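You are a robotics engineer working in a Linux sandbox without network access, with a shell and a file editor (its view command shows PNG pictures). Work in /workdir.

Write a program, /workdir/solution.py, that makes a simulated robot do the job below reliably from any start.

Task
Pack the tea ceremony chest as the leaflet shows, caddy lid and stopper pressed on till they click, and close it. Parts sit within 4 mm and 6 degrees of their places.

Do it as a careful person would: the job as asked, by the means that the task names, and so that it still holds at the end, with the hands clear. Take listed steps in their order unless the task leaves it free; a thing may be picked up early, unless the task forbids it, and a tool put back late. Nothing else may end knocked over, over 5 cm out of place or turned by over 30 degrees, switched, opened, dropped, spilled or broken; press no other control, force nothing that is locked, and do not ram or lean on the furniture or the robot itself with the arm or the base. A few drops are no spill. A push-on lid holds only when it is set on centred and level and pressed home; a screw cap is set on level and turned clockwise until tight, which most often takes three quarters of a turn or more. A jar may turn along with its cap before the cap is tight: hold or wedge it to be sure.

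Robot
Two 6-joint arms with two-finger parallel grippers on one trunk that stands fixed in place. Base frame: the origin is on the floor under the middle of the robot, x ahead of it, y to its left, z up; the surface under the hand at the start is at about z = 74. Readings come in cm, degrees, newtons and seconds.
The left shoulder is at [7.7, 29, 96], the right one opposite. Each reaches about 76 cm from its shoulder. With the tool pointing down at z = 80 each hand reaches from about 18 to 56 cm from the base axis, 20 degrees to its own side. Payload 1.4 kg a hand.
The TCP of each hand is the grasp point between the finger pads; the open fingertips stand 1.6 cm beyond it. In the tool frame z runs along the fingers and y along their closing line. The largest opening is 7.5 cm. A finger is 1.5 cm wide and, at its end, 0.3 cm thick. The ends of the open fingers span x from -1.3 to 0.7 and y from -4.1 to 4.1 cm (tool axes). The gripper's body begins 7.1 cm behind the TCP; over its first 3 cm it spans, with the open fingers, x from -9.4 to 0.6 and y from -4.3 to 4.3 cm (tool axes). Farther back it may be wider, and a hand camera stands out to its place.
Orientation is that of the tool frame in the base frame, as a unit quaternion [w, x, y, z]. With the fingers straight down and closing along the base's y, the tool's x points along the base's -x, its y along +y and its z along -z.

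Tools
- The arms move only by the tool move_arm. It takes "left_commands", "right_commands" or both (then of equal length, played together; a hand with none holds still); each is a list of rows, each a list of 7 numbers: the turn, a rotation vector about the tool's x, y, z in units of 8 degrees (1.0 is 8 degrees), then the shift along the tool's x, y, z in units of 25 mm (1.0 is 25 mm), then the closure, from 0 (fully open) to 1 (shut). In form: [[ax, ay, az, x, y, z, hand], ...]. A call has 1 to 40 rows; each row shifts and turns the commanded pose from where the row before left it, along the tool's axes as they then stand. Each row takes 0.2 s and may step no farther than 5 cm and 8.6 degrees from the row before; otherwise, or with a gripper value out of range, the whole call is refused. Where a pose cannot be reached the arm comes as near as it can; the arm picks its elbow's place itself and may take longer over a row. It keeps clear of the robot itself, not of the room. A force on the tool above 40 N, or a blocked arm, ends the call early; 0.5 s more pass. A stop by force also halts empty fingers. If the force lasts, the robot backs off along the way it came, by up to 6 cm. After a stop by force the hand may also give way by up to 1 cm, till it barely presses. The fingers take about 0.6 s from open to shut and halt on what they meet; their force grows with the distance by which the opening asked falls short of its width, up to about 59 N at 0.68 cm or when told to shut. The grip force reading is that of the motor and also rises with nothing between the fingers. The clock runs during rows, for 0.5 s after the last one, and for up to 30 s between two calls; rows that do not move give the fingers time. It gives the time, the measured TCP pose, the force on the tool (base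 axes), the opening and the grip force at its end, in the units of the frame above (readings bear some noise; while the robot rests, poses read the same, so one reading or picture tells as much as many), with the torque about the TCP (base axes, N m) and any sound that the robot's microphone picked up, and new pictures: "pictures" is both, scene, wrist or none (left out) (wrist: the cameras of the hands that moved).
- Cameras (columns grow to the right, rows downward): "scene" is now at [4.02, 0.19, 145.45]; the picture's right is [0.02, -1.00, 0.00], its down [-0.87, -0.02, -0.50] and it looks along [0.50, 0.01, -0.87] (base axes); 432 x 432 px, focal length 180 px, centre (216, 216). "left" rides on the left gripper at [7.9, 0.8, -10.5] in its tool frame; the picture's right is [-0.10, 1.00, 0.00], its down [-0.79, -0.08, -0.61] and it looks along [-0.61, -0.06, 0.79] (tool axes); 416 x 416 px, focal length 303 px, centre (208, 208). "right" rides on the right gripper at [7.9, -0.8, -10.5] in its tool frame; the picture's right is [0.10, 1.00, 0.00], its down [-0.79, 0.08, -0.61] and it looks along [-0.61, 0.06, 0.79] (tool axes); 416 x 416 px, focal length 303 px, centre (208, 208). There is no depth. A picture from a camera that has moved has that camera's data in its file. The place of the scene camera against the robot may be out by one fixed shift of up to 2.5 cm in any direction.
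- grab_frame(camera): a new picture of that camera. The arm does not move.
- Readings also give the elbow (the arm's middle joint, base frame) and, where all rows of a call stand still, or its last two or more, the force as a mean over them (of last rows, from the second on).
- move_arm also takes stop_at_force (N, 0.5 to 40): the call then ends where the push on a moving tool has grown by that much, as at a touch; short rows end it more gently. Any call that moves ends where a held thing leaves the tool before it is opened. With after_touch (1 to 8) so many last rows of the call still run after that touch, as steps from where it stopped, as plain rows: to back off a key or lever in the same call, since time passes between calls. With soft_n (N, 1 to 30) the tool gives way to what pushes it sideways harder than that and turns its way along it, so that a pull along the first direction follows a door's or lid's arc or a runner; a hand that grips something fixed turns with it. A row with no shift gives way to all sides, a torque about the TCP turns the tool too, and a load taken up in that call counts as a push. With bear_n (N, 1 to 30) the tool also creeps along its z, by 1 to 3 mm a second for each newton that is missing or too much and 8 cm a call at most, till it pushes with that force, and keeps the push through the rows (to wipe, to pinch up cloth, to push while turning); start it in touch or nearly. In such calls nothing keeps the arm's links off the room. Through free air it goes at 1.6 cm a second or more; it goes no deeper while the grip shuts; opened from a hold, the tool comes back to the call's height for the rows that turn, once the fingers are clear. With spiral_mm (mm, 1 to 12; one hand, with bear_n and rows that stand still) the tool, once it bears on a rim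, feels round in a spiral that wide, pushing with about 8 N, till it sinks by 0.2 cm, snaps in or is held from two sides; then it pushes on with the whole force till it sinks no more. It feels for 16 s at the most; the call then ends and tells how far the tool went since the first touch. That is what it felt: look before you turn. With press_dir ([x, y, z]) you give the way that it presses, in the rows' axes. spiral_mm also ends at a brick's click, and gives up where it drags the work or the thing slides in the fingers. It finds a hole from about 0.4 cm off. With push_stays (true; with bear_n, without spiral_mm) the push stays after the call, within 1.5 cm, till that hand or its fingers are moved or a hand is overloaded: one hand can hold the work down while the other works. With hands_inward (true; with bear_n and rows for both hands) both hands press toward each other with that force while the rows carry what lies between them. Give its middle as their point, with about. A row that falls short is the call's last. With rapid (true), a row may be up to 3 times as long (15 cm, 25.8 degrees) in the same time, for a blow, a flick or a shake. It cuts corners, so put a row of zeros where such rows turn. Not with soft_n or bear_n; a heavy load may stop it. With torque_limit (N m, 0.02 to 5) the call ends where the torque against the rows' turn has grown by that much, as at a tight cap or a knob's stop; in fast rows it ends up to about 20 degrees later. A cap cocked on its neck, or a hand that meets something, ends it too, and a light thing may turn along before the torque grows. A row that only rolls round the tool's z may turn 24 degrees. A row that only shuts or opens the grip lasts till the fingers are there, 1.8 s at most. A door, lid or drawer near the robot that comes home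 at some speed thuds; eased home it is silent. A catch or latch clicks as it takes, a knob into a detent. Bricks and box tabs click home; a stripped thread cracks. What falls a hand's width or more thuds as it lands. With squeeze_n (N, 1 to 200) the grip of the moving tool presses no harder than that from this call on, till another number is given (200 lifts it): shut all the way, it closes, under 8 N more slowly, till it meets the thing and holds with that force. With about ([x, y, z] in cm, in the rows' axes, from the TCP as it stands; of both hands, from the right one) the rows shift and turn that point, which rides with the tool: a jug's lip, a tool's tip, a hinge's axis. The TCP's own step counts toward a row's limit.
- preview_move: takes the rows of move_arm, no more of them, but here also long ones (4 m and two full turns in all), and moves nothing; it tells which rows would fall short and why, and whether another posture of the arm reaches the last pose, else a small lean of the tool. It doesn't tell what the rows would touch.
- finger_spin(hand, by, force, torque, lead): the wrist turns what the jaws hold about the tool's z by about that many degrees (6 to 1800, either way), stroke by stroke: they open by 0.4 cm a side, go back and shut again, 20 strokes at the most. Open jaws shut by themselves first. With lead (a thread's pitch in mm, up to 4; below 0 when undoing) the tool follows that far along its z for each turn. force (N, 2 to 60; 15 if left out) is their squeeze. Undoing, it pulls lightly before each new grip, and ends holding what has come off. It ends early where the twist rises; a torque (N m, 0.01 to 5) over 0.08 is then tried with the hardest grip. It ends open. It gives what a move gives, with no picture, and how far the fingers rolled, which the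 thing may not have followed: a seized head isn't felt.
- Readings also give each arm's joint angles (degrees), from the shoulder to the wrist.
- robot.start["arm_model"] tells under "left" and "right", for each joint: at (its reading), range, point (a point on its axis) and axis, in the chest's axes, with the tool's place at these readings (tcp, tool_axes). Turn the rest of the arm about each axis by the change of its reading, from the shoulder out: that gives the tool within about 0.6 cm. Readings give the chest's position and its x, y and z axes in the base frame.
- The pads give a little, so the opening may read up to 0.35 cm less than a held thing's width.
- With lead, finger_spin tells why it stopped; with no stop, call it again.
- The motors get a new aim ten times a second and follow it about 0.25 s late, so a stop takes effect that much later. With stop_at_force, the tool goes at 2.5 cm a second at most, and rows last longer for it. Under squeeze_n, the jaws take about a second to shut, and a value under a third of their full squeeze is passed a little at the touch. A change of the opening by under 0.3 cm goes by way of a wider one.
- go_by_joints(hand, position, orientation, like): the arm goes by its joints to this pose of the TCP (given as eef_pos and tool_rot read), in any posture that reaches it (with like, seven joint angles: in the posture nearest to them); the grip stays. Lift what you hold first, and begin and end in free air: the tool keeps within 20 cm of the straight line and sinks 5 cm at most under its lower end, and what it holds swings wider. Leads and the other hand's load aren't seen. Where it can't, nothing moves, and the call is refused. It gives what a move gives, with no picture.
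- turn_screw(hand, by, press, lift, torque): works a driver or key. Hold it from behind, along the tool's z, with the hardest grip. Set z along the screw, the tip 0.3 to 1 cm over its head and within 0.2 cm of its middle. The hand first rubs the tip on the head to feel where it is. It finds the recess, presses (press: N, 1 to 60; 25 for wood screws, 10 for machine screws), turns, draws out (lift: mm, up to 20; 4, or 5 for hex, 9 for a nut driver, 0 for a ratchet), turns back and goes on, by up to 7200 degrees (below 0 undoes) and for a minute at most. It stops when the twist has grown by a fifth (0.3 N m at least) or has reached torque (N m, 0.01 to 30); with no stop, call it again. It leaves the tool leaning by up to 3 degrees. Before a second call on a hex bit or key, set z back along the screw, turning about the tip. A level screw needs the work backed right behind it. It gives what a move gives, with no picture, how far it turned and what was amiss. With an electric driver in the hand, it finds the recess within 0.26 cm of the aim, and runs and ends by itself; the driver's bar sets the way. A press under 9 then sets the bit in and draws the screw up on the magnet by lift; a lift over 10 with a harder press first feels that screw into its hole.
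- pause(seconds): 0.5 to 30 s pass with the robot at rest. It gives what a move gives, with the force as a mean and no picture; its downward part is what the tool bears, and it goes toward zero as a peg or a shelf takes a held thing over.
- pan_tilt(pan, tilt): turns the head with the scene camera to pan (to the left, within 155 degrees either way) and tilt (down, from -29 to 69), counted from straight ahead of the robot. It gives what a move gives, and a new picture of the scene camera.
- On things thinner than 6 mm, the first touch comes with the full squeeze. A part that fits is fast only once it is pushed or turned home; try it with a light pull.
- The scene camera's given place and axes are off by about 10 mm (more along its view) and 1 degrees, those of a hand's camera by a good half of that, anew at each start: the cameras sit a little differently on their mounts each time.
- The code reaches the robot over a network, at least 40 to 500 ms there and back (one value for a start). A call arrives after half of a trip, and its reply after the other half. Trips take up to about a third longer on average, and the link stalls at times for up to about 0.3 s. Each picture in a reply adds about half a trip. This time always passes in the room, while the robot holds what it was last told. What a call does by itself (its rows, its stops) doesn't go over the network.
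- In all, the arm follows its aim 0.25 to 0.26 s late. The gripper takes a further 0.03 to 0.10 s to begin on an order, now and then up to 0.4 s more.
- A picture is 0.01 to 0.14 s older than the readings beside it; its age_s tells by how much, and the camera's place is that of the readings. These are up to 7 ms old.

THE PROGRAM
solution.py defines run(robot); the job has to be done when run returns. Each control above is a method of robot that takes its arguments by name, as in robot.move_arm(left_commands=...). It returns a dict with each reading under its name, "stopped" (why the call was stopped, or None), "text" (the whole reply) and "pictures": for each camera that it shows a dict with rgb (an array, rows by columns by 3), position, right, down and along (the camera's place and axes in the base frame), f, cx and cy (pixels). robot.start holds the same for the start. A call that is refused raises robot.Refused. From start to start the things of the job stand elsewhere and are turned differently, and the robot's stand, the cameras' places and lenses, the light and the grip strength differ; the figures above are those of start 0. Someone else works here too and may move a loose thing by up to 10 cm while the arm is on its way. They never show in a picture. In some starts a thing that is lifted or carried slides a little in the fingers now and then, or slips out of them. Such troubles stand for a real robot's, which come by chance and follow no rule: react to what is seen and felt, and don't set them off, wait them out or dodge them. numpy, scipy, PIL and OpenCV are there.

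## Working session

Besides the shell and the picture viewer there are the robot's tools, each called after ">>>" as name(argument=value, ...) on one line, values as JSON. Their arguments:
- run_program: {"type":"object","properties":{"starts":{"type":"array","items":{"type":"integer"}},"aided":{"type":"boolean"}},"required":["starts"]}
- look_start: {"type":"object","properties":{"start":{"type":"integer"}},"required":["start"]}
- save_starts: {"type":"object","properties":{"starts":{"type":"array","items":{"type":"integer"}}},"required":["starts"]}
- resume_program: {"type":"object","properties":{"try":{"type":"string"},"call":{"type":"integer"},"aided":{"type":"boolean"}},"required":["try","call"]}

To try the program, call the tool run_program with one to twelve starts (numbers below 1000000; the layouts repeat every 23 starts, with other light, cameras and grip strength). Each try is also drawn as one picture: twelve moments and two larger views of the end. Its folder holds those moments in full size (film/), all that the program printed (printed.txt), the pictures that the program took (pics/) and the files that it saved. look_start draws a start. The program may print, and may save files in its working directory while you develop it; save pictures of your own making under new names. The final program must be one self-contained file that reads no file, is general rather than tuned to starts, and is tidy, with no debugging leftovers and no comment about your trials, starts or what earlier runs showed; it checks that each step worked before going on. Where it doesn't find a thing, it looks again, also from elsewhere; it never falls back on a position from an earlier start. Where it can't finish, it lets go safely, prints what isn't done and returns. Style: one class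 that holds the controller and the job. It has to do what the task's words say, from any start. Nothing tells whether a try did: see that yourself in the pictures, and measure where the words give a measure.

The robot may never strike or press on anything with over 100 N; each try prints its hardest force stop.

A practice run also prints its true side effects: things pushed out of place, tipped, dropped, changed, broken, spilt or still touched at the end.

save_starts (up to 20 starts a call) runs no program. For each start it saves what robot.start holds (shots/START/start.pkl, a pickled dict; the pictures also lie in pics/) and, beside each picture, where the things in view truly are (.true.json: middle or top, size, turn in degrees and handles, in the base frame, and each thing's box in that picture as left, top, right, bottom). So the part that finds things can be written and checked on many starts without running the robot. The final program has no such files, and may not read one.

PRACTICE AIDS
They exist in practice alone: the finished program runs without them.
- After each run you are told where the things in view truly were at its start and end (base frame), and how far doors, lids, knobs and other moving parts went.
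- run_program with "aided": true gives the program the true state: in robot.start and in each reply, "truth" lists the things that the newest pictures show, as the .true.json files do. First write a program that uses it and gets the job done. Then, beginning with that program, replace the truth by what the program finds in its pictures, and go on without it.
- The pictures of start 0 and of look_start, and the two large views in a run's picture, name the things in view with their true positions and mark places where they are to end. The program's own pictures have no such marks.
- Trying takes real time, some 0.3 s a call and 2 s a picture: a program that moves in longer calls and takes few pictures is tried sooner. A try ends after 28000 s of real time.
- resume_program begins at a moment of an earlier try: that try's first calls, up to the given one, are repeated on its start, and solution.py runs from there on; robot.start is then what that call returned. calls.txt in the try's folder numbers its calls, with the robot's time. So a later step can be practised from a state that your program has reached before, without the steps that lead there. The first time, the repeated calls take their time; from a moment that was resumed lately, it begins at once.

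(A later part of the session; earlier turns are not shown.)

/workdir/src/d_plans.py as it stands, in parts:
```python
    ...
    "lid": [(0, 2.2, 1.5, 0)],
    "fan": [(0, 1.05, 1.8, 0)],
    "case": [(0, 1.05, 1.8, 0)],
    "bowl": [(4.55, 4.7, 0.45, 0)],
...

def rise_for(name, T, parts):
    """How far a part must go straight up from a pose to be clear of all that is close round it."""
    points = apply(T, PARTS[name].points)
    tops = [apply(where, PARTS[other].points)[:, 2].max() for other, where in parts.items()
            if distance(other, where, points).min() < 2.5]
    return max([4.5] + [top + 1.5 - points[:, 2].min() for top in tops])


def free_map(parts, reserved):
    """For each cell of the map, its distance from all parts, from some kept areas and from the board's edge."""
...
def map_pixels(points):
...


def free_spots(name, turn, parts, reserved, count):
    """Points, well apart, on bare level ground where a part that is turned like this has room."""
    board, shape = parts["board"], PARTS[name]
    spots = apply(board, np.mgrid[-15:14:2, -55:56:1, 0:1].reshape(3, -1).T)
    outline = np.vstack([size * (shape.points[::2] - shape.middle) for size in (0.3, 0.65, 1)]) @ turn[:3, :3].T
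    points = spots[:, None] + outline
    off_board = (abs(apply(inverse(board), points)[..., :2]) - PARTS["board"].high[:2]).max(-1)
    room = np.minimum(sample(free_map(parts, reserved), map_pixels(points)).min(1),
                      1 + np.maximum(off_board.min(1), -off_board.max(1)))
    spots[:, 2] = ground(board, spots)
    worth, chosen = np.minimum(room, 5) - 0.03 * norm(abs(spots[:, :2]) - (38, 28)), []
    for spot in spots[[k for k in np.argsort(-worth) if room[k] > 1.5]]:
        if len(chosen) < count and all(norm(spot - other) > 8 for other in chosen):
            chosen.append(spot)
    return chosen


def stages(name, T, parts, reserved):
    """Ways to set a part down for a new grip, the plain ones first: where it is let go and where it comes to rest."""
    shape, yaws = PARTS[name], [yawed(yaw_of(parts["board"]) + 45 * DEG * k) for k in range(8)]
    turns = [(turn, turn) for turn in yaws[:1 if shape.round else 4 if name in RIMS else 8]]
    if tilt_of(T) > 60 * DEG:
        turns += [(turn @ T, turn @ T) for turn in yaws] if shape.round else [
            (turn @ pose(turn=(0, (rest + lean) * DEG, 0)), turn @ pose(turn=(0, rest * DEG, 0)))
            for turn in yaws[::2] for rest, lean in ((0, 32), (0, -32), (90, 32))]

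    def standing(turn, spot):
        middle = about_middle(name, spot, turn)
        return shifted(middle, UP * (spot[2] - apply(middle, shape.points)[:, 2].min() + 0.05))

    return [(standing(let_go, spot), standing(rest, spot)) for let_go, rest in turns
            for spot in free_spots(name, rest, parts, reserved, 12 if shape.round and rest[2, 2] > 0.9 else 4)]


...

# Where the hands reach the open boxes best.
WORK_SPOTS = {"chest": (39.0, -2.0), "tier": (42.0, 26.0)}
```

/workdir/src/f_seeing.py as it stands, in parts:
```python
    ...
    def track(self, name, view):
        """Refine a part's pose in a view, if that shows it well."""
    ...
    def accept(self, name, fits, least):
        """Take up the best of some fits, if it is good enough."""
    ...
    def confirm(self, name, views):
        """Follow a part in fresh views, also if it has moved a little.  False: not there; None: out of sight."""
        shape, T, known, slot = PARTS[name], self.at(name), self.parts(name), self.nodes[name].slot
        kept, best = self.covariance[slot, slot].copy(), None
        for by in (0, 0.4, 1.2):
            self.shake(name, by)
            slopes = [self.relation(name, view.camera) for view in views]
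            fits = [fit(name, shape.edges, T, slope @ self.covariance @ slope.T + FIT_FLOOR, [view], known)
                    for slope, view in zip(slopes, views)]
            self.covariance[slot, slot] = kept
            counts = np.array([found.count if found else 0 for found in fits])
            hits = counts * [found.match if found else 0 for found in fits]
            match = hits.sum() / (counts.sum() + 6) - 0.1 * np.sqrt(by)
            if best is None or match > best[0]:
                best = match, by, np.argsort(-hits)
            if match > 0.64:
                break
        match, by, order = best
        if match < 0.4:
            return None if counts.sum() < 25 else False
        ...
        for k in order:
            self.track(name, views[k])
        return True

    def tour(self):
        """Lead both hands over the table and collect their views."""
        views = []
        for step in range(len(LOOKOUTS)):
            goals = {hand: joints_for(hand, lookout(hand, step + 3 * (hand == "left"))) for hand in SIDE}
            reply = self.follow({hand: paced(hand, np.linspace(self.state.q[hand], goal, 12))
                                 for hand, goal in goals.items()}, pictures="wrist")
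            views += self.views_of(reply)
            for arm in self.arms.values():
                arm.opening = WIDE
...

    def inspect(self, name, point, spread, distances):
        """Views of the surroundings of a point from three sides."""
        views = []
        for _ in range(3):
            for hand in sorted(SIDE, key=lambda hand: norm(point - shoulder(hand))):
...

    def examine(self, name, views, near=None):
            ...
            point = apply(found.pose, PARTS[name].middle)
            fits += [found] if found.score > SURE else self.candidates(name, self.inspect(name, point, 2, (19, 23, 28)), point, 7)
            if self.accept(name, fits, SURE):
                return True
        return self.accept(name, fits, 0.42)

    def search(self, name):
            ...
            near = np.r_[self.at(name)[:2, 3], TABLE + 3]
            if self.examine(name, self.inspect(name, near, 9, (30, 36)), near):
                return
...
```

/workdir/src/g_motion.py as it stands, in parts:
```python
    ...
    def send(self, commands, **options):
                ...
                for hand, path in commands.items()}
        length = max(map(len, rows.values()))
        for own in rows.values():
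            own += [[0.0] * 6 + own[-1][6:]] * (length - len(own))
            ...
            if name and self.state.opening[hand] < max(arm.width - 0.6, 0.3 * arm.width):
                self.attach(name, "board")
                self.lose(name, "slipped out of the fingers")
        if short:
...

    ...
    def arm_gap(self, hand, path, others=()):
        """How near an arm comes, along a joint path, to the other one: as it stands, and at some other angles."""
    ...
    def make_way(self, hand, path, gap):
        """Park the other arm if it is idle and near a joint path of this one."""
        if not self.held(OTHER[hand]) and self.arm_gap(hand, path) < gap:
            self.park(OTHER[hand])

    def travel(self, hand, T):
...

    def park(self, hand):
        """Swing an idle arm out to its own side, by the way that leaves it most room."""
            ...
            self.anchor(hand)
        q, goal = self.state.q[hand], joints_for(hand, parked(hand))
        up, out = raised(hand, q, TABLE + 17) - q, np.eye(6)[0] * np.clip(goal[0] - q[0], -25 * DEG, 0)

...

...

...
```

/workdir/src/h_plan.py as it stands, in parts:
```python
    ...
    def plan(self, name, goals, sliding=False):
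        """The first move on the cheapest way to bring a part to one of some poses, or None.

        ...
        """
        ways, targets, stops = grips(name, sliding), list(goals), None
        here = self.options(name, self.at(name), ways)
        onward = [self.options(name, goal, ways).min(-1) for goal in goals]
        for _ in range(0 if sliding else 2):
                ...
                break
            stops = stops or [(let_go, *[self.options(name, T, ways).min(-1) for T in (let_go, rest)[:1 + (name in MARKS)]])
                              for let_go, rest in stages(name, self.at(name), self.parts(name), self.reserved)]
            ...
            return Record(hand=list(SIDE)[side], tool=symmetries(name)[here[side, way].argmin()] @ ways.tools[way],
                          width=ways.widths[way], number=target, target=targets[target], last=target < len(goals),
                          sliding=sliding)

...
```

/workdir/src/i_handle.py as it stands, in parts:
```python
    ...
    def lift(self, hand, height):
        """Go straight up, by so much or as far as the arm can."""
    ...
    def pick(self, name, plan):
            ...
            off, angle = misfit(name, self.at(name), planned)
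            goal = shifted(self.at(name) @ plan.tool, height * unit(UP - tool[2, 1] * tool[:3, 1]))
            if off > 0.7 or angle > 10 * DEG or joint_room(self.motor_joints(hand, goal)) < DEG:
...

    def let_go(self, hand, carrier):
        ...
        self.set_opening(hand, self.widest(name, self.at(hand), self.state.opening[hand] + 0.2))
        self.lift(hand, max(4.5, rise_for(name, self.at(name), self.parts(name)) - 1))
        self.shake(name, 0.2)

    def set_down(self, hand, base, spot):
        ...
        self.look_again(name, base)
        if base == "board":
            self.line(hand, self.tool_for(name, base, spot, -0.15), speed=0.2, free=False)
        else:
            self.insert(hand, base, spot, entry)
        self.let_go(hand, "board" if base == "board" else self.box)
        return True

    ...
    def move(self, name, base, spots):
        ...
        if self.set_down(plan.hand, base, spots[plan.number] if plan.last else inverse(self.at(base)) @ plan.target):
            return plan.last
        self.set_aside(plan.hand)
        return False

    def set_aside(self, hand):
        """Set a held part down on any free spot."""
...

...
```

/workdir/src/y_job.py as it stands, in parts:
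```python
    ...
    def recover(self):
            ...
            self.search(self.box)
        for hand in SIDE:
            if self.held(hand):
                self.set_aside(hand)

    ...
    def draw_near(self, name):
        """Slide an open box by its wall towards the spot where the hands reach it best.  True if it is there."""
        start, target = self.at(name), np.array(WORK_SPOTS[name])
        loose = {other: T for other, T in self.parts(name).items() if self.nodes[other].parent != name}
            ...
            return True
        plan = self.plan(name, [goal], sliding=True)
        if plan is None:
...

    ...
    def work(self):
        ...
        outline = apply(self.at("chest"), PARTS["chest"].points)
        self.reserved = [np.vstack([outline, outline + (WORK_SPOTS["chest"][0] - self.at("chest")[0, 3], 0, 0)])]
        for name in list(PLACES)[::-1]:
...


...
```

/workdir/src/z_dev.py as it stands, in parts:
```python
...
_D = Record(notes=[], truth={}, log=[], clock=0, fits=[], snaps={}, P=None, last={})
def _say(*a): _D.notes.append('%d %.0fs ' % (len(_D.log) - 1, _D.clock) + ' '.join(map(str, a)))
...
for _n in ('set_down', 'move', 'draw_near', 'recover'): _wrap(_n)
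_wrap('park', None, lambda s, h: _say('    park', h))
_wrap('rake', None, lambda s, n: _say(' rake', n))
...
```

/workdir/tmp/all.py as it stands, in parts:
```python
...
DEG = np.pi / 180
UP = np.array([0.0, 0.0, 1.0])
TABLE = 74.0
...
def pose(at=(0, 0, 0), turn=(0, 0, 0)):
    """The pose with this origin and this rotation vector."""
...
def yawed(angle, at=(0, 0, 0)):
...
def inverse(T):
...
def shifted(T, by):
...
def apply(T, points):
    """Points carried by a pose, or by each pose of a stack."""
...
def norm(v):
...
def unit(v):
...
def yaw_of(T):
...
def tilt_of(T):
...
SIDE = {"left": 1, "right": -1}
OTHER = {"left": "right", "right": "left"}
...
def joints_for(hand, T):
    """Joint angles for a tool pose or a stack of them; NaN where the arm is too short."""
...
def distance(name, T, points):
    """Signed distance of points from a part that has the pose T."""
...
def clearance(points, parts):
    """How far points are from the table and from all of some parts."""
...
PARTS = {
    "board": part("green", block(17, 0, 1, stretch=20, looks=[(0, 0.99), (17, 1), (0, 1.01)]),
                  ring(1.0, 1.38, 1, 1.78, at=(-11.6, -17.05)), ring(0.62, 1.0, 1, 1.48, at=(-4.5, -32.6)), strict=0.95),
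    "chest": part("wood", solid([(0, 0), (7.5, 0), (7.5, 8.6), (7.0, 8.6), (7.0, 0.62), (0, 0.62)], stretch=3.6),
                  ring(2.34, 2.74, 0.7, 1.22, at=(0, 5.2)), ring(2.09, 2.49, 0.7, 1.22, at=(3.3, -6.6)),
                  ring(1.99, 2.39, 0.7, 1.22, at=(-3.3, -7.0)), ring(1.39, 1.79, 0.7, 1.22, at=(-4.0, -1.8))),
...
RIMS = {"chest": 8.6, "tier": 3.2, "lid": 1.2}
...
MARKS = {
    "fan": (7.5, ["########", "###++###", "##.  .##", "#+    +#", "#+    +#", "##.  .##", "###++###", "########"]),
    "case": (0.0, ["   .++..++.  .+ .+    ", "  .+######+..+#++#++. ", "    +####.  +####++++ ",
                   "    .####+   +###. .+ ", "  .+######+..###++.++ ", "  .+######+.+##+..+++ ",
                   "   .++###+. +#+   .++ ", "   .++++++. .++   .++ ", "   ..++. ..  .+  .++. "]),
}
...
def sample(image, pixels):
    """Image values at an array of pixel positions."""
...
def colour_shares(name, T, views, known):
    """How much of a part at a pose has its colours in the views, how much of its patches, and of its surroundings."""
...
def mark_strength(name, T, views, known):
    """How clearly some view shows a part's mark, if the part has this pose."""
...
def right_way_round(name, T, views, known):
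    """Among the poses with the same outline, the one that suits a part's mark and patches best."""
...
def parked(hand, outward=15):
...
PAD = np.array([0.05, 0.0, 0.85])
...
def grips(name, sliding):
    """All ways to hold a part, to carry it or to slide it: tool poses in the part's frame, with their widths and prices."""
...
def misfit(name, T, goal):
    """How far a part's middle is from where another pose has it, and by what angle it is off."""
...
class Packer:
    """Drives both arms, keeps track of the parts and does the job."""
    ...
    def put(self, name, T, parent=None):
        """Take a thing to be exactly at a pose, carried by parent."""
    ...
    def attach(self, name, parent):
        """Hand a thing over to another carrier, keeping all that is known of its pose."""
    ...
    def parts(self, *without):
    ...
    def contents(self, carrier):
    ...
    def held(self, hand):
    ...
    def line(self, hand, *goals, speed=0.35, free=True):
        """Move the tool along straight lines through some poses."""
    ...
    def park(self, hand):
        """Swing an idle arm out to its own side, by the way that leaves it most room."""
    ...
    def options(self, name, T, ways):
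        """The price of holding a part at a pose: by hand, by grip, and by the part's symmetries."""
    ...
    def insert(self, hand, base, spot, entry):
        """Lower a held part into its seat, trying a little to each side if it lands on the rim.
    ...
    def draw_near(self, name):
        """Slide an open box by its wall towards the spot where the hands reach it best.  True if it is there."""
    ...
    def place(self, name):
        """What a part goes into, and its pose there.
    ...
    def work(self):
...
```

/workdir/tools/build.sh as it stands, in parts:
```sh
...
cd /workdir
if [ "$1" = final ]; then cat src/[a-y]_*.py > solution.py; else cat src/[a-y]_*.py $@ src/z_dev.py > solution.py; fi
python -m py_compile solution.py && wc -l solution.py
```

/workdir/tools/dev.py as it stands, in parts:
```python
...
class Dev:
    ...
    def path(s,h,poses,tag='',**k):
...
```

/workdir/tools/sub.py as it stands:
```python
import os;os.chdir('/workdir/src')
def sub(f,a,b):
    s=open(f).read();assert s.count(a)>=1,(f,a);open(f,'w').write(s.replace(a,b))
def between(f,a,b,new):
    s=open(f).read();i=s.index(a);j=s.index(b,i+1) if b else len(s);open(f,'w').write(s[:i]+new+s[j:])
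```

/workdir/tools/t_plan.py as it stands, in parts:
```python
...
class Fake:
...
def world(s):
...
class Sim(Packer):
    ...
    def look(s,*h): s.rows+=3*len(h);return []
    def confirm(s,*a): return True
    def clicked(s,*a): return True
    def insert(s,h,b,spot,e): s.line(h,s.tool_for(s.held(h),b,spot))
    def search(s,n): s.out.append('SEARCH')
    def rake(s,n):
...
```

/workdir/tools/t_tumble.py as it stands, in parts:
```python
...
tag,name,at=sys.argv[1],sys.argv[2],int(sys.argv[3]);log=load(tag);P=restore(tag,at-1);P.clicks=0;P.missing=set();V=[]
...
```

View /workdir/tmp/m.png

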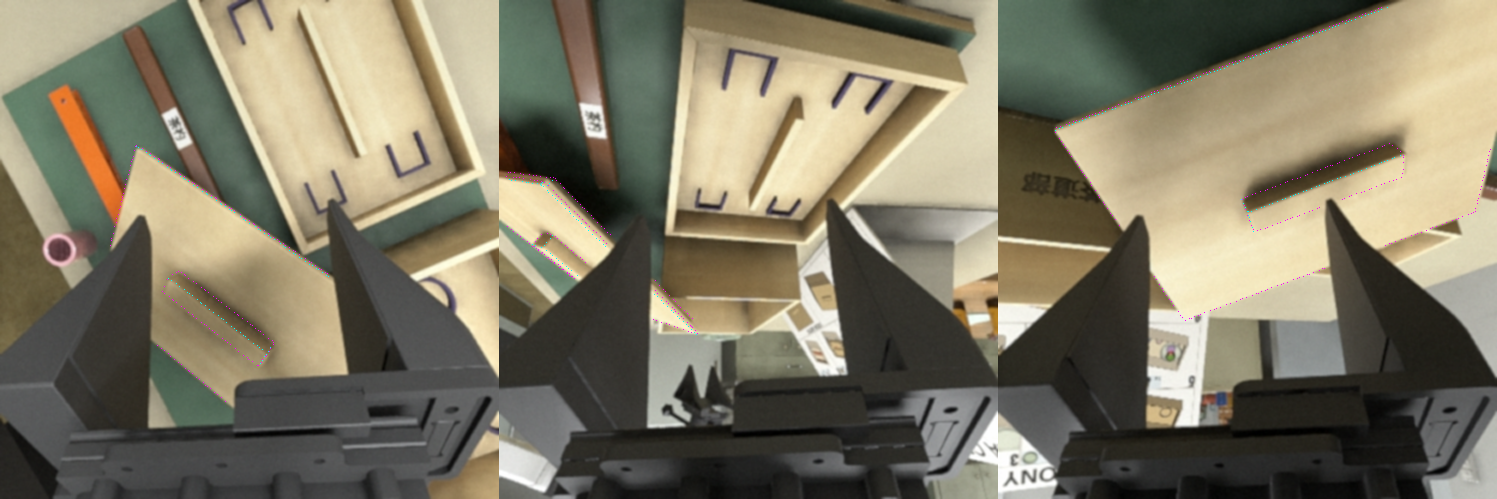

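```bash
cd /workdir/src && PYTHONPATH=../tools python - <<'E'
from sub import *
sub('f_seeing.py','''    def inspect(self, name, point, spread, distances):
        """Views of the surroundings of a point from three sides."""
        views = []
''','''    def inspect(self, name, point, within):
        """Views from three sides of where a part may lie, within some distance of a point."""
        views, spread = [], min(within + max(PARTS[name].radius - 6, 0), 12)
        distances = min(15 + 2 * spread, 31) + np.array([0, 5, 10])
''')
sub('f_seeing.py',"self.inspect(name, point, 2, (19, 23, 28))","self.inspect(name, point, 2)")
sub('f_seeing.py',"self.inspect(name, near, 9, (30, 36))","self.inspect(name, near, 9)")
sub('g_motion.py','''        length = max(map(len, rows.values()))
''','''        length, starts = max(map(len, rows.values())), {hand: self.at(hand)[:3, 3] for hand in SIDE}
''')
sub('g_motion.py','''                self.attach(name, "board")
''','''                back = (starts[hand] - self.at(hand)[:3, 3]) * (1, 1, 0)
                self.put(name, shifted(self.at(name), back * 5 / max(norm(back), 10)), "board")
''')
E
cd ../tools; cat >> t_tumble.py <<'E'
f=F[0];print(f.match,f.detail,f.share,colour_shares(name,f.pose,V,P.parts(name)),clearance(apply(f.pose, PARTS[name].points), P.parts(name)).min())
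E
python t_tumble.py 019_start19 lid 39 | tail -1
sed -i 's/    def clicked(s,\*a): return True/    def press_on(s,n): s.clicks+=1;return True/' t_plan.py;  brief=1 python t_plan.py 2>&1 | cut -c1-250
```

```text
0.5810567892559737 0.05888230314536591 0.5261194029850746 [0.97 1.   0.42] 0.05000000074505806
0 chest[39. -1.] sim607s cpu26s Rlid:2.2/20 ARM-0.7
1 chest[39. -1.] sim572s cpu22s Rpad:1.0/45> Rpad:1.0/0> 
   FAIL the pad could not be brought to its place
2 chest[39. -1.] sim483s cpu47s Ltier:1.7/20 RAKE 
   !Trying again: the fan lies where no grip brings it to its place SEARCH 
   FAIL the fan could not be brought to its place
3 chest[39. -0.] sim628s cpu26s Rlid:2.2/25 ARM1.6
4 chest[39.  2.] sim618s cpu25s 
5 chest[39.  8.] sim613s cpu25s 
6 chest[39. -3.] sim555s cpu18s Rstop:1.7/15 RAKE SEARCH Rpad:1.0/40> Rpad:1.0/0> 
   FAIL the pad could not be brought to its place
7 chest[39. -1.] sim569s cpu21s Rpad:1.0/45> Rpad:1.0/0> 
   FAIL the pad could not be brought to its place
8 chest[39. -2.] sim69s cpu39s Rches:7.0/25 RAKE SEARCH 
   !Trying again: the tube lies where no grip brings it to its place 
   FAIL the tube could not be brought to its place
9 chest[39. -2.] sim676s cpu28s Rstop:1.7/80> Rstop:1.7/50>
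10 chest[39. 10.] sim553s cpu19s Rpad:1.0/45> Rpad:1.0/0> 
   FAIL the pad could not be brought to its place
11 chest[39. -0.] sim607s cpu25s 
12 chest[ 39. -12.] sim652s cpu32s Rtube:1.1/135> Rwhis:5.8/70>
13 chest[39. -1.] sim607s cpu29s Rlid:2.2/25 ARM-1.0
14 chest[39. -6.] sim641s cpu28s Rtube:2.5/135> Rtube:3.7/55 NOWATCH
15 chest[39.  4.] sim584s cpu35s Ltube:4.4/45 ARM0.6 ARM1.2 ARM1.4 ARM0.4 Rjar:4.8/60> Rwhis:1.1/135> Rwhis:1.1/95> Ltier:2.1/15 RAKE 
   !Trying again: the tier lies where no grip brings it to its place SEARCH 
   FAIL the tier could not be brought to its place
16 chest[39. -3.] sim449s cpu21s Rcap:1.0/55 RAKE 
   !Trying again: the tier lies where no grip brings it to its place SEARCH 
   FAIL the tier could not be brought to its place
17 chest[39.  4.] sim682s cpu27s Lhold:1.1/65> Rhold:2.4/-45>
18 chest[39. -2.] sim645s cpu24s Lcase:1.0/0>
19 chest[39. -1.] sim594s cpu23s 
20 chest[39. -2.] sim692s cpu32s Rjar:2.0/135> Rjar:2.0/55> Rline:3.0/-120>
21 chest[39. -2.] sim644s cpu23s Lfan:1.0/0>
22 chest[39.  5.] sim466s cpu21s Ltier:2.1/15 RAKE 
   !Trying again: the tier lies where no grip brings it to its place SEARCH 
   FAIL the tier could not be brought to its place
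```

```bash
cd /workdir/tools && cat > dbg_plan.py <<'E'
from t_plan import *
def upto(a,name):
    P=Sim(Fake());P.W=world(a%23);P.rng=np.random.default_rng(a);P.out=[];f=P.pack
    def pack(n):
        if n==name and (n!='tube' or P.chest_left_at.any()): raise StopIteration
        if n==name:
            if P.draw_near('chest'): raise StopIteration
            return False
        return f(n)
    P.pack=pack;P.witness=lambda *a:0
    try: P.work()
    except StopIteration: pass
    return P
def desc(W,k): G=W.tools[k];return '%.1f/%.0f'%(apply(G,PAD)[2],np.arctan2(-G[2,0],-G[2,2])/DEG)
def show(P,n,T,lab,sl=False):
    W=grips(n,sl);o=P.options(n,T,W).min(-1)
    for h in (0,1): print(lab,'LR'[h],*['%s=%.1f'%(desc(W,k),o[h,k]) for k in np.flatnonzero(np.isfinite(o[h]))][:16])
if __name__=='__main__':
    for a in sys.argv[1:]:
        s,n=a.split(':');P=upto(int(s),n);b,sp=P.place(n);print('==',a,P.at(n)[:3,3],P.at(n)[:3,2],round(yaw_of(P.at(n))/DEG),'board',P.at('board')[:2,3])
        show(P,n,P.at(n),'here');show(P,n,P.at(b)@sp,'goal')
        print('near',{k:round(float(distance(k,T,apply(P.at(n),PARTS[n].points)).min()),1) for k,T in P.parts(n).items() if distance(k,T,apply(P.at(n),PARTS[n].points)).min()<6})
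E
python dbg_plan.py 1:pad 2:fan 8:tube 15:tier 16:tier 22:tier
```

```text
== 1:pad [ 73.3 -24.2  74. ] [0. 0. 1.] 0 board [44.5  2. ]
here L
here R 1.0/45=4.8
goal L 1.0/10=3.9 1.0/15=3.0 1.0/20=3.4 1.0/25=4.2
goal R 1.0/10=4.1 1.0/15=3.0 1.0/20=3.3 1.0/25=4.1
near {}
== 2:fan [26.4  26.53 74.9 ] [-1.    0.09  0.  ] 175 board [44.5  2. ]
here L 0.8/15=4.9
here R
goal L 1.1/-5=2.4 1.0/0=1.8 1.1/5=1.7 1.0/10=1.6 1.1/15=1.7 1.1/20=1.8 1.1/25=1.8 1.1/30=2.0 1.0/35=2.0 1.0/40=2.2 1.0/45=2.8
goal R 1.1/-5=2.5 1.0/0=2.0 1.1/5=1.8 1.0/10=1.8 1.1/15=1.8 1.1/20=1.9 1.1/25=1.9 1.1/30=2.0 1.0/35=2.1 1.0/40=2.2 1.0/45=2.8
near {'board': 0.4}
== 8:tube [ 64.12 -36.3   76.  ] [ 0.99 -0.12  0.  ] -7 board [44.5 -3. ]
here L
here R 4.4/125=1.5 4.4/130=1.0 4.4/135=1.0 4.4/140=3.1 3.7/125=1.1 3.7/130=0.8 3.7/135=0.8 3.7/140=2.9 2.5/120=1.4 2.5/125=0.9 2.5/130=0.7 2.5/135=0.8 2.5/140=2.9 1.1/120=1.2 1.1/125=0.9 1.1/130=0.8
goal L 4.4/25=2.1 4.4/30=1.7 4.4/35=1.3 4.4/40=1.0 4.4/45=0.7 4.4/50=0.7 4.4/55=0.8 4.4/60=1.2 3.7/25=2.2 3.7/30=1.8 3.7/35=1.7 3.7/40=1.2 3.7/45=0.8 3.7/50=0.6 3.7/55=0.6 2.5/40=2.3
goal R 4.4/-30=3.1 4.4/-25=3.0 4.4/-20=2.8 4.4/-15=1.5 4.4/-10=1.5 4.4/-5=1.6 4.4/0=1.9 4.4/5=2.5 4.4/10=2.5 4.4/15=1.7 4.4/20=1.5 4.4/25=1.5 4.4/30=1.7 4.4/35=2.2 4.4/40=2.0 4.4/45=2.0
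near {'board': 2.5}
== 15:tier [58.  32.2 75. ] [0. 0. 1.] 0 board [49.5  7. ]
here L
here R
goal L 1.7/-5=1.5 1.7/0=1.0 1.7/5=0.6 1.7/10=0.4 1.7/15=0.3 1.7/20=0.3 1.7/25=0.3 1.7/30=0.4 1.7/35=0.4 1.7/40=0.4 1.7/45=0.5 1.7/-5=1.5 1.7/0=1.0 1.7/5=0.6 1.7/10=0.4 1.7/15=0.3
goal R 1.7/5=1.3 1.7/10=0.7 1.7/15=0.4 1.7/20=0.3 1.7/25=0.3 1.7/30=0.3 1.7/35=0.4 1.7/40=0.4 1.7/45=0.5 1.7/5=1.3 1.7/10=0.7 1.7/15=0.4 1.7/20=0.3 1.7/25=0.3 1.7/30=0.3 1.7/35=0.4
near {'board': 0.1, 'case': 3.6}
== 16:tier [58.  22.2 75. ] [0. 0. 1.] 0 board [49.5 -3. ]
here L
here R
goal L 1.7/5=1.3 1.7/10=0.8 1.7/15=0.4 1.7/20=0.3 1.7/25=0.3 1.7/30=0.3 1.7/35=0.4 1.7/40=0.4 1.7/45=0.5 1.7/5=1.3 1.7/10=0.8 1.7/15=0.4 1.7/20=0.3 1.7/25=0.3 1.7/30=0.3 1.7/35=0.4
goal R 1.7/-30=2.7 1.7/-5=1.9 1.7/0=1.2 1.7/5=0.8 1.7/10=0.5 1.7/15=0.4 1.7/20=0.4 1.7/25=0.4 1.7/30=0.4 1.7/35=0.5 1.7/40=0.5 1.7/45=0.5 1.7/-30=2.7 1.7/-5=1.9 1.7/0=1.2 1.7/5=0.8
near {'board': 0.1, 'chest': 5.0, 'lid': 5.2, 'case': 4.1}
== 22:tier [58.  32.2 75. ] [0. 0. 1.] 0 board [49.5  7. ]
here L
here R
goal L 1.7/-30=2.4 1.7/-25=2.5 1.7/-20=2.6 1.7/-15=2.6 1.7/-10=1.9 1.7/-5=1.3 1.7/0=0.9 1.7/5=0.6 1.7/10=0.5 1.7/15=0.3 1.7/20=0.3 1.7/25=0.3 1.7/30=0.4 1.7/35=0.4 1.7/40=0.5 1.7/45=0.5
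goal R 1.7/5=1.5 1.7/10=0.8 1.7/15=0.5 1.7/20=0.4 1.7/25=0.3 1.7/30=0.4 1.7/35=0.4 1.7/40=0.5 1.7/45=0.5 1.7/5=1.5 1.7/10=0.8 1.7/15=0.5 1.7/20=0.4 1.7/25=0.3 1.7/30=0.4 1.7/35=0.4
near {'board': 0.1, 'case': 4.1}
```

```bash
cd /workdir/src && PYTHONPATH=../tools python - <<'E'
from sub import *
sub('d_plans.py','''# Where the hands reach the open boxes best.
WORK_SPOTS = {"chest": (39.0, -2.0), "tier": (42.0, 26.0)}''','''# Where the hands reach the open boxes well: within some distance of a point.
WORK_SPOTS = {"chest": ((39.0, -2.0), 0.0), "tier": ((6.0, 30.0), 45.0)}''')
between('y_job.py','        start, target = self.at(name), np.array','        plan = self.plan(name, [goal], sliding=True)','''        start, (target, within) = self.at(name), WORK_SPOTS[name]
        room, outline = free_map(self.parts(name, *self.contents(name)), []), PARTS[name].points

        def cost(T):
            return max(norm(T[:2, 3] - target) - within, 0) + 0.1 * norm((T - start)[:2, 3])

        def free(T):
            return sample(room, map_pixels(np.linspace(apply(start, outline), apply(T, outline), 8)[2:])).min() > 1

        yaw = yaw_of(self.at("board") if name == "chest" else start)
        goals = [yawed(yaw, (*(start[:2, 3] + (x, y)), TABLE + 1)) for x in range(-24, 11) for y in range(-14, 15)]
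        goal = next(filter(free, sorted(goals, key=cost)), start)
        if cost(start) < max(cost(goal) + 1.2, 3):
            return True
''')
sub('y_job.py','WORK_SPOTS["chest"][0] -','WORK_SPOTS["chest"][0][0] -')
sub('h_plan.py','''        here = self.options(name, self.at(name), ways)
''','''        sunk = np.clip(-clearance(apply(self.at(name), PARTS[name].points), self.parts(name)).min() + 0.07, 0, 0.4)
        here = self.options(name, shifted(self.at(name), sunk * UP), ways)
''')
sub('f_seeing.py','return self.accept(name, fits, 0.42)','return self.accept(name, fits, 0.36 if name in RIMS else 0.42)')
E
cd ../tools; cat > ../tmp/v1.py <<'E'
import sys;sys.path.insert(0,'/workdir/tools')
from dbg_plan import *
for s,n in ((8,'tube'),(2,'fan')):
    P=upto(s,n);W=grips(n,False);here=P.options(n,P.at(n),W).min(-1);b,sp=P.place(n);goal=P.options(n,P.at(b)@sp,W).min(-1)
    S=stages(n,P.at(n),P.parts(n),P.reserved);O=[(P.options(n,a,W).min(-1),P.options(n,b,W).min(-1)) for a,b in S]
    up=np.min([o[0]+(o[1]+goal).min() for o in O]+[goal],0)
    print(n,len(S),'; '.join('%d,%d t%d y%d %.0f %.0f %.0f'%(*a[:2,3],tilt_of(a)/DEG,yaw_of(a)/DEG,(here+o[0]).min(),(o[1]+goal).min(),(o[1]+up).min()) for (a,b),o in zip(S,O)).replace('inf','-')[:2200])
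E
python ../tmp/v1.py
```

```text
tube 44 29,42 t0 y0 - 1 1; 43,44 t0 y0 - 1 1; 55,-34 t0 y0 - 2 2; 35,48 t0 y0 - 1 1; 51,45 t0 y0 - 1 1; 45,52 t0 y0 - 1 1; 51,-51 t0 y0 - 2 2; 55,52 t0 y0 - 1 1; 55,-58 t0 y0 - 2 2; 33,16 t0 y0 - 1 1; 57,-45 t0 y0 - 2 2; 39,-21 t0 y0 - 1 1; 43,44 t90 y-7 - - 3; 35,46 t90 y-7 - - 3; 27,44 t90 y-7 - 3 3; 51,46 t90 y-7 - - 3; 41,42 t90 y37 - - 3; 27,41 t90 y37 - 3 3; 33,47 t90 y37 - - 3; 49,44 t90 y37 - - 3; 29,39 t90 y83 - 1 1; 43,42 t90 y83 - 3 3; 35,45 t90 y83 - 2 2; 51,43 t90 y83 - - 3; 45,42 t90 y128 - 1 1; 31,42 t90 y128 - - 4; 39,48 t90 y128 - 1 1; 53,44 t90 y128 - 1 1; 47,43 t90 y173 - - 4; 31,43 t90 y173 - - -; 39,45 t90 y173 - - 4; 55,44 t90 y173 - - 4; 31,44 t90 y-142 - - -; 45,45 t90 y-142 - - 4; 37,50 t90 y-142 - - 4; 53,47 t90 y-142 - - 4; 29,44 t90 y-97 - 1 1; 43,47 t90 y-97 - - 3; 35,50 t90 y-97 - 3 3; 51,48 t90 y-97 - - 3; 41,45 t90 y-52 - - 3; 27,45 t90 y-52 - 2 2; 35,51 t90 y-52 - 2 2; 49,47 t90 y-52 - - 3
fan 80 33,52 t0 y0 - - 8; 53,-48 t0 y0 - 4 4; 47,52 t0 y0 - 5 5; 47,27 t0 y0 - 4 4; 45,-24 t0 y45 - 8 8; 47,-46 t0 y45 - - 8; 41,50 t0 y45 - 4 4; 29,51 t0 y45 - 4 4; 41,-23 t0 y90 - - 8; 41,19 t0 y90 - 3 3; 49,-40 t0 y90 - - 8; 37,48 t0 y90 - 3 3; 45,25 t0 y135 - 4 4; 37,50 t0 y135 - 3 3; 29,51 t0 y135 - 4 4; 37,-24 t0 y135 - - 8; 33,52 t0 y180 - 4 4; 53,-48 t0 y180 - 4 4; 47,52 t0 y180 - 4 4; 47,27 t0 y180 - 4 4; 45,-24 t0 y-135 - 4 4; 47,-46 t0 y-135 - 4 4; 41,50 t0 y-135 - 4 4; 29,51 t0 y-135 - 4 4; 41,-23 t0 y-90 - 3 3; 41,19 t0 y-90 - 6 6; 49,-40 t0 y-90 - 3 3; 37,48 t0 y-90 - - 8; 45,25 t0 y-45 - - 8; 37,50 t0 y-45 - - 7; 29,51 t0 y-45 - - 8; 37,-24 t0 y-45 - 4 4; 33,52 t32 y0 - - 8; 53,-48 t32 y0 - 4 4; 47,52 t32 y0 - 5 5; 47,27 t32 y0 - 4 4; 33,52 t32 y0 - - 8; 53,-48 t32 y0 - 4 4; 47,52 t32 y0 - 5 5; 47,27 t32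 y0 - 4 4; 32,52 t121 y0 - - -; 52,-48 t121 y0 - - -; 46,52 t121 y0 - - -; 46,27 t121 y0 - - -; 41,-23 t32 y90 - - 8; 41,18 t32 y90 - 3 3; 49,-40 t32 y90 - - 8; 37,47 t32 y90 - 3 3; 41,-22 t32 y90 - - 8; 41,19 t32 y90 - 3 3; 49,-39 t32 y90 - - 8; 37,48 t32 y90 - 3 3; 41,-23 t121 y90 - - -; 41,18 t121 y90 - - -; 49,-40 t121 y90 - - -; 37,47 t121 y90 - - -; 33,52 t32 y180 - 4 4; 53,-48 t32 y180 - 4 4; 47,52 t32 y180 - 4 4; 47,27 t32 y180 - 4 4; 33,52 t32 y180 - 4 4; 53,-48 t32 y180 - 4 4; 47,52 t32 y180 - 4 4; 47,27 t32 y180 - 4 4; 34,52 t121 y180 10 - -; 54,-48 t121 y180 - - -; 48,52 t121 y180 10 - -; 48,27 t121 y180 10 - -; 41,-22 t32 y-90 - 3 3; 41,19 t32 y-90 - 6 6; 49,-39 t32 y-90 - 3 3; 37,48 t32 y-90 - - 8; 41,-23 t32 y-90 - 3 3; 41,18 t32 y-90 - 6 6; 49,-40 t32 y-90 - 3 3; 37,47 t32 y-90 - - 8; 41,-22 t121 y-90 - - -; 41,19 t121 y-90 - - -; 49,-39 t121 y-90 - - -; 37,48 t121 y-90 - - -
```

```bash
cd /workdir/src && PYTHONPATH=../tools python - <<'E'
from sub import *
sub('y_job.py','''        for hand in SIDE:
            self.park(hand)''','''        for hand in sorted(SIDE, key=lambda hand: self.state.q[hand][0]):
            self.park(hand)''')
sub('d_plans.py','''    "fan": [(0, 1.05, 1.8, 0)],
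    "case": [(0, 1.05, 1.8, 0)],''','''    "fan": [(0, 1.05, 1.8, 0), (0, 1.5, 1.8, 2)],
    "case": [(0, 1.05, 1.8, 0), (0, 1.5, 1.8, 2)],''')
sub('d_plans.py','''    worth, chosen = np.minimum(room, 5) - 0.03 * norm(abs(spots[:, :2]) - (38, 28)), []
    for spot in spots[[k for k in np.argsort(-worth) if room[k] > 1.5]]:
        if len(chosen) < count and all(norm(spot - other) > 8 for other in chosen):
            chosen.append(spot)
    return chosen
''','''    worth, chosen = np.minimum(room, 4.5) - 0.06 * norm(spots[:, :2] - near), []
    for spot in spots[[k for k in np.argsort(-worth) if room[k] > 1.5]]:
        if len(chosen) < count and all(norm(spot - other) > 8 for other in chosen):
            chosen.append(spot)
    return chosen
''')
sub('d_plans.py','def free_spots(name, turn, parts, reserved, count):','def free_spots(name, turn, parts, reserved, near, count):')
sub('d_plans.py','''    return [(standing(let_go, spot), standing(rest, spot)) for let_go, rest in turns
            for spot in free_spots(name, rest, parts, reserved, 12 if shape.round and rest[2, 2] > 0.9 else 4)]
''','''    own = np.copysign(28, T[1, 3])
    return [(standing(let_go, spot + 0.45 * UP * (let_go[2, 2] != rest[2, 2])), standing(rest, spot))
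            for let_go, rest in turns for side, count in ((own, 4), (-own, 1))
            for spot in free_spots(name, rest, parts, reserved, (40, side), count + 4 * (shape.round and rest[2, 2] > 0.9))]
''')
sub('i_handle.py','''        self.lift(hand, max(4.5, rise_for''','''        if abs(self.at(hand)[2, 1]) > 0.3:
            self.line(hand, shifted(self.at(hand), 2.5 * way_out(self.at(hand))), speed=0.2, free=False)
        self.lift(hand, max(4.5, rise_for''')
sub('i_handle.py','height * unit(UP - tool[2, 1] * tool[:3, 1])','height * way_out(tool)')
sub('d_plans.py','def rise_for(','''def way_out(tool):
    """The steepest way up along which the fingers pass what lies between them."""
    return unit(UP - tool[2, 1] * tool[:3, 1])


def rise_for(''')
sub('h_plan.py','''stops = stops or [(let_go, *[self''','''stops = stops or [((let_go, rest), *[self''')
sub('h_plan.py','list(goals), None','list(zip(goals, goals)), None')
sub('h_plan.py','target=targets[target], last','target=targets[target][0], rest=targets[target][1], last')
sub('i_handle.py','''            return plan.last
        self.set_aside(plan.hand)
''','''            if base == "board":
                self.see_resting(name, plan.hand, self.at(name) @ inverse(plan.target) @ plan.rest)
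            return plan.last
        self.set_aside(plan.hand)
''')
sub('i_handle.py','''    def set_aside(self''','''    def see_resting(self, name, hand, T):
        """See how a part has come to rest that a hand has just left at about this pose."""
        self.rest(name, T)
        if not self.confirm(name, self.look(hand)) or name in MARKS:
            self.search(name)

    def set_aside(self''')
E
cd ../tools; sed -i "s/    def search(s,n): s.out.append('SEARCH')/    def search(s,n): s.missing.discard(n);n in MARKS or s.out.append('SEARCH')/" t_plan.py; brief=1 python t_plan.py 2>&1 | cut -c1-250
```

```text
0 chest[39. -1.] sim610s cpu25s 
1 chest[39. -1.] sim646s cpu24s Rpad:1.0/45> Rcap:1.0/-25 HIT-0.1
2 chest[39. -1.] sim682s cpu33s Lfan:0.8/15> HIT-0.4 Lfan:0.8/60> HIT-0.3
3 chest[39. -0.] sim625s cpu26s 
4 chest[40.  2.] sim612s cpu26s 
5 chest[37.  7.] sim602s cpu21s 
6 chest[39. -3.] sim649s cpu25s Rstop:1.7/15 RAKE SEARCH Rpad:1.0/40>
7 chest[39. -1.] sim644s cpu28s Rpad:1.0/45>
8 chest[39. -2.] sim647s cpu29s Rtube:1.1/125> Rtube:3.7/50 NOWATCH
9 chest[39. -2.] sim646s cpu26s Rstop:1.7/-45>
10 chest[40.  9.] sim657s cpu25s Rpad:1.0/45>
11 chest[39. -1.] sim622s cpu26s 
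12 chest[ 40. -12.] sim670s cpu32s Rtube:1.1/135> Rwhis:5.8/70>
13 chest[39. -1.] sim608s cpu28s 
14 chest[39. -6.] sim642s cpu28s Rtube:1.1/135> Rtube:3.7/55 NOWATCH
15 chest[40.  4.] sim732s cpu38s Ltube:4.4/45 ARM0.6 ARM1.2 ARM1.4 ARM0.4 Rjar:4.8/60> Rwhis:1.1/135> Rwhis:4.4/65>
16 chest[39. -2.] sim659s cpu34s Lfan:1.5/15>
17 chest[40.  4.] sim662s cpu32s Lhold:1.1/65> Lhold:2.4/55>
18 chest[39. -2.] sim636s cpu31s Lcase:1.0/0>
19 chest[39. -1.] sim597s cpu27s 
20 chest[39. -2.] sim704s cpu41s Rjar:2.0/135> Rjar:2.0/55> Rline:3.0/-120> ARM1.9
21 chest[39. -2.] sim648s cpu27s Lfan:1.5/15>
22 chest[37.  4.] sim632s cpu24s 
```

```bash
cd /workdir/src && PYTHONPATH=../tools python - <<'E'
from sub import *
sub('g_motion.py','''        if not self.held(OTHER[hand]) and self.arm_gap(hand, path) < gap:
            self.park(OTHER[hand])
''','''        for outward in (15, 55):
            if not self.held(OTHER[hand]) and self.arm_gap(hand, path) < gap:
                self.park(OTHER[hand], outward)
''')
sub('g_motion.py','def park(self, hand):','def park(self, hand, outward=15):')
sub('g_motion.py','joints_for(hand, parked(hand))','joints_for(hand, parked(hand, outward))')
sub('z_dev.py',"lambda s, h: _say('    park', h)","lambda s, h, *a: _say('    park', h, *a)")
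sub('i_handle.py','''        self.rest(name, T)
        if not self.confirm(name, self.look(hand)) or name in MARKS:
''','''        tipped = misfit(name, self.at(name), T)[1] > 10 * DEG
        self.rest(name, T)
        if tipped or not self.confirm(name, self.look(hand)):
''')
sub('f_seeing.py','''            self.track(name, views[k])
        return True
''','''            self.track(name, views[k])
        if name in MARKS and self.nodes[name].parent not in SIDE:
            self.check_mark(name, views)
        return True

    def check_mark(self, name, views):
        """Take a part to lie another way round if its mark clearly shows that."""
        known, old = self.parts(name), self.at(name)
        new = right_way_round(name, old, views, known)
        if mark_strength(name, new, views, known) > max(0.6, mark_strength(name, old, views, known) + 0.12):
            self.rest(name, new)
''')
E
cd ..; cat > tmp/x.py <<'E'
def _stop(self, name, step, tries=3, _p=Packer.persist):
    if _D.clock > 2000: raise KeyError('time')
    return _p(self, name, step, 8)
Packer.persist = _stop
E
tools/build.sh tmp/x.py; cd tools;  brief=1 python t_plan.py 15 2 2>&1 | cut -c1-250
```

```text
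2187 solution.py
15 chest[40.  4.] sim733s cpu37s Rjar:4.8/60> Rwhis:1.1/135> Rwhis:4.4/65>
2 chest[39. -1.] sim681s cpu35s Lfan:0.8/15> HIT-0.4 Lfan:0.8/60> HIT-0.3
```

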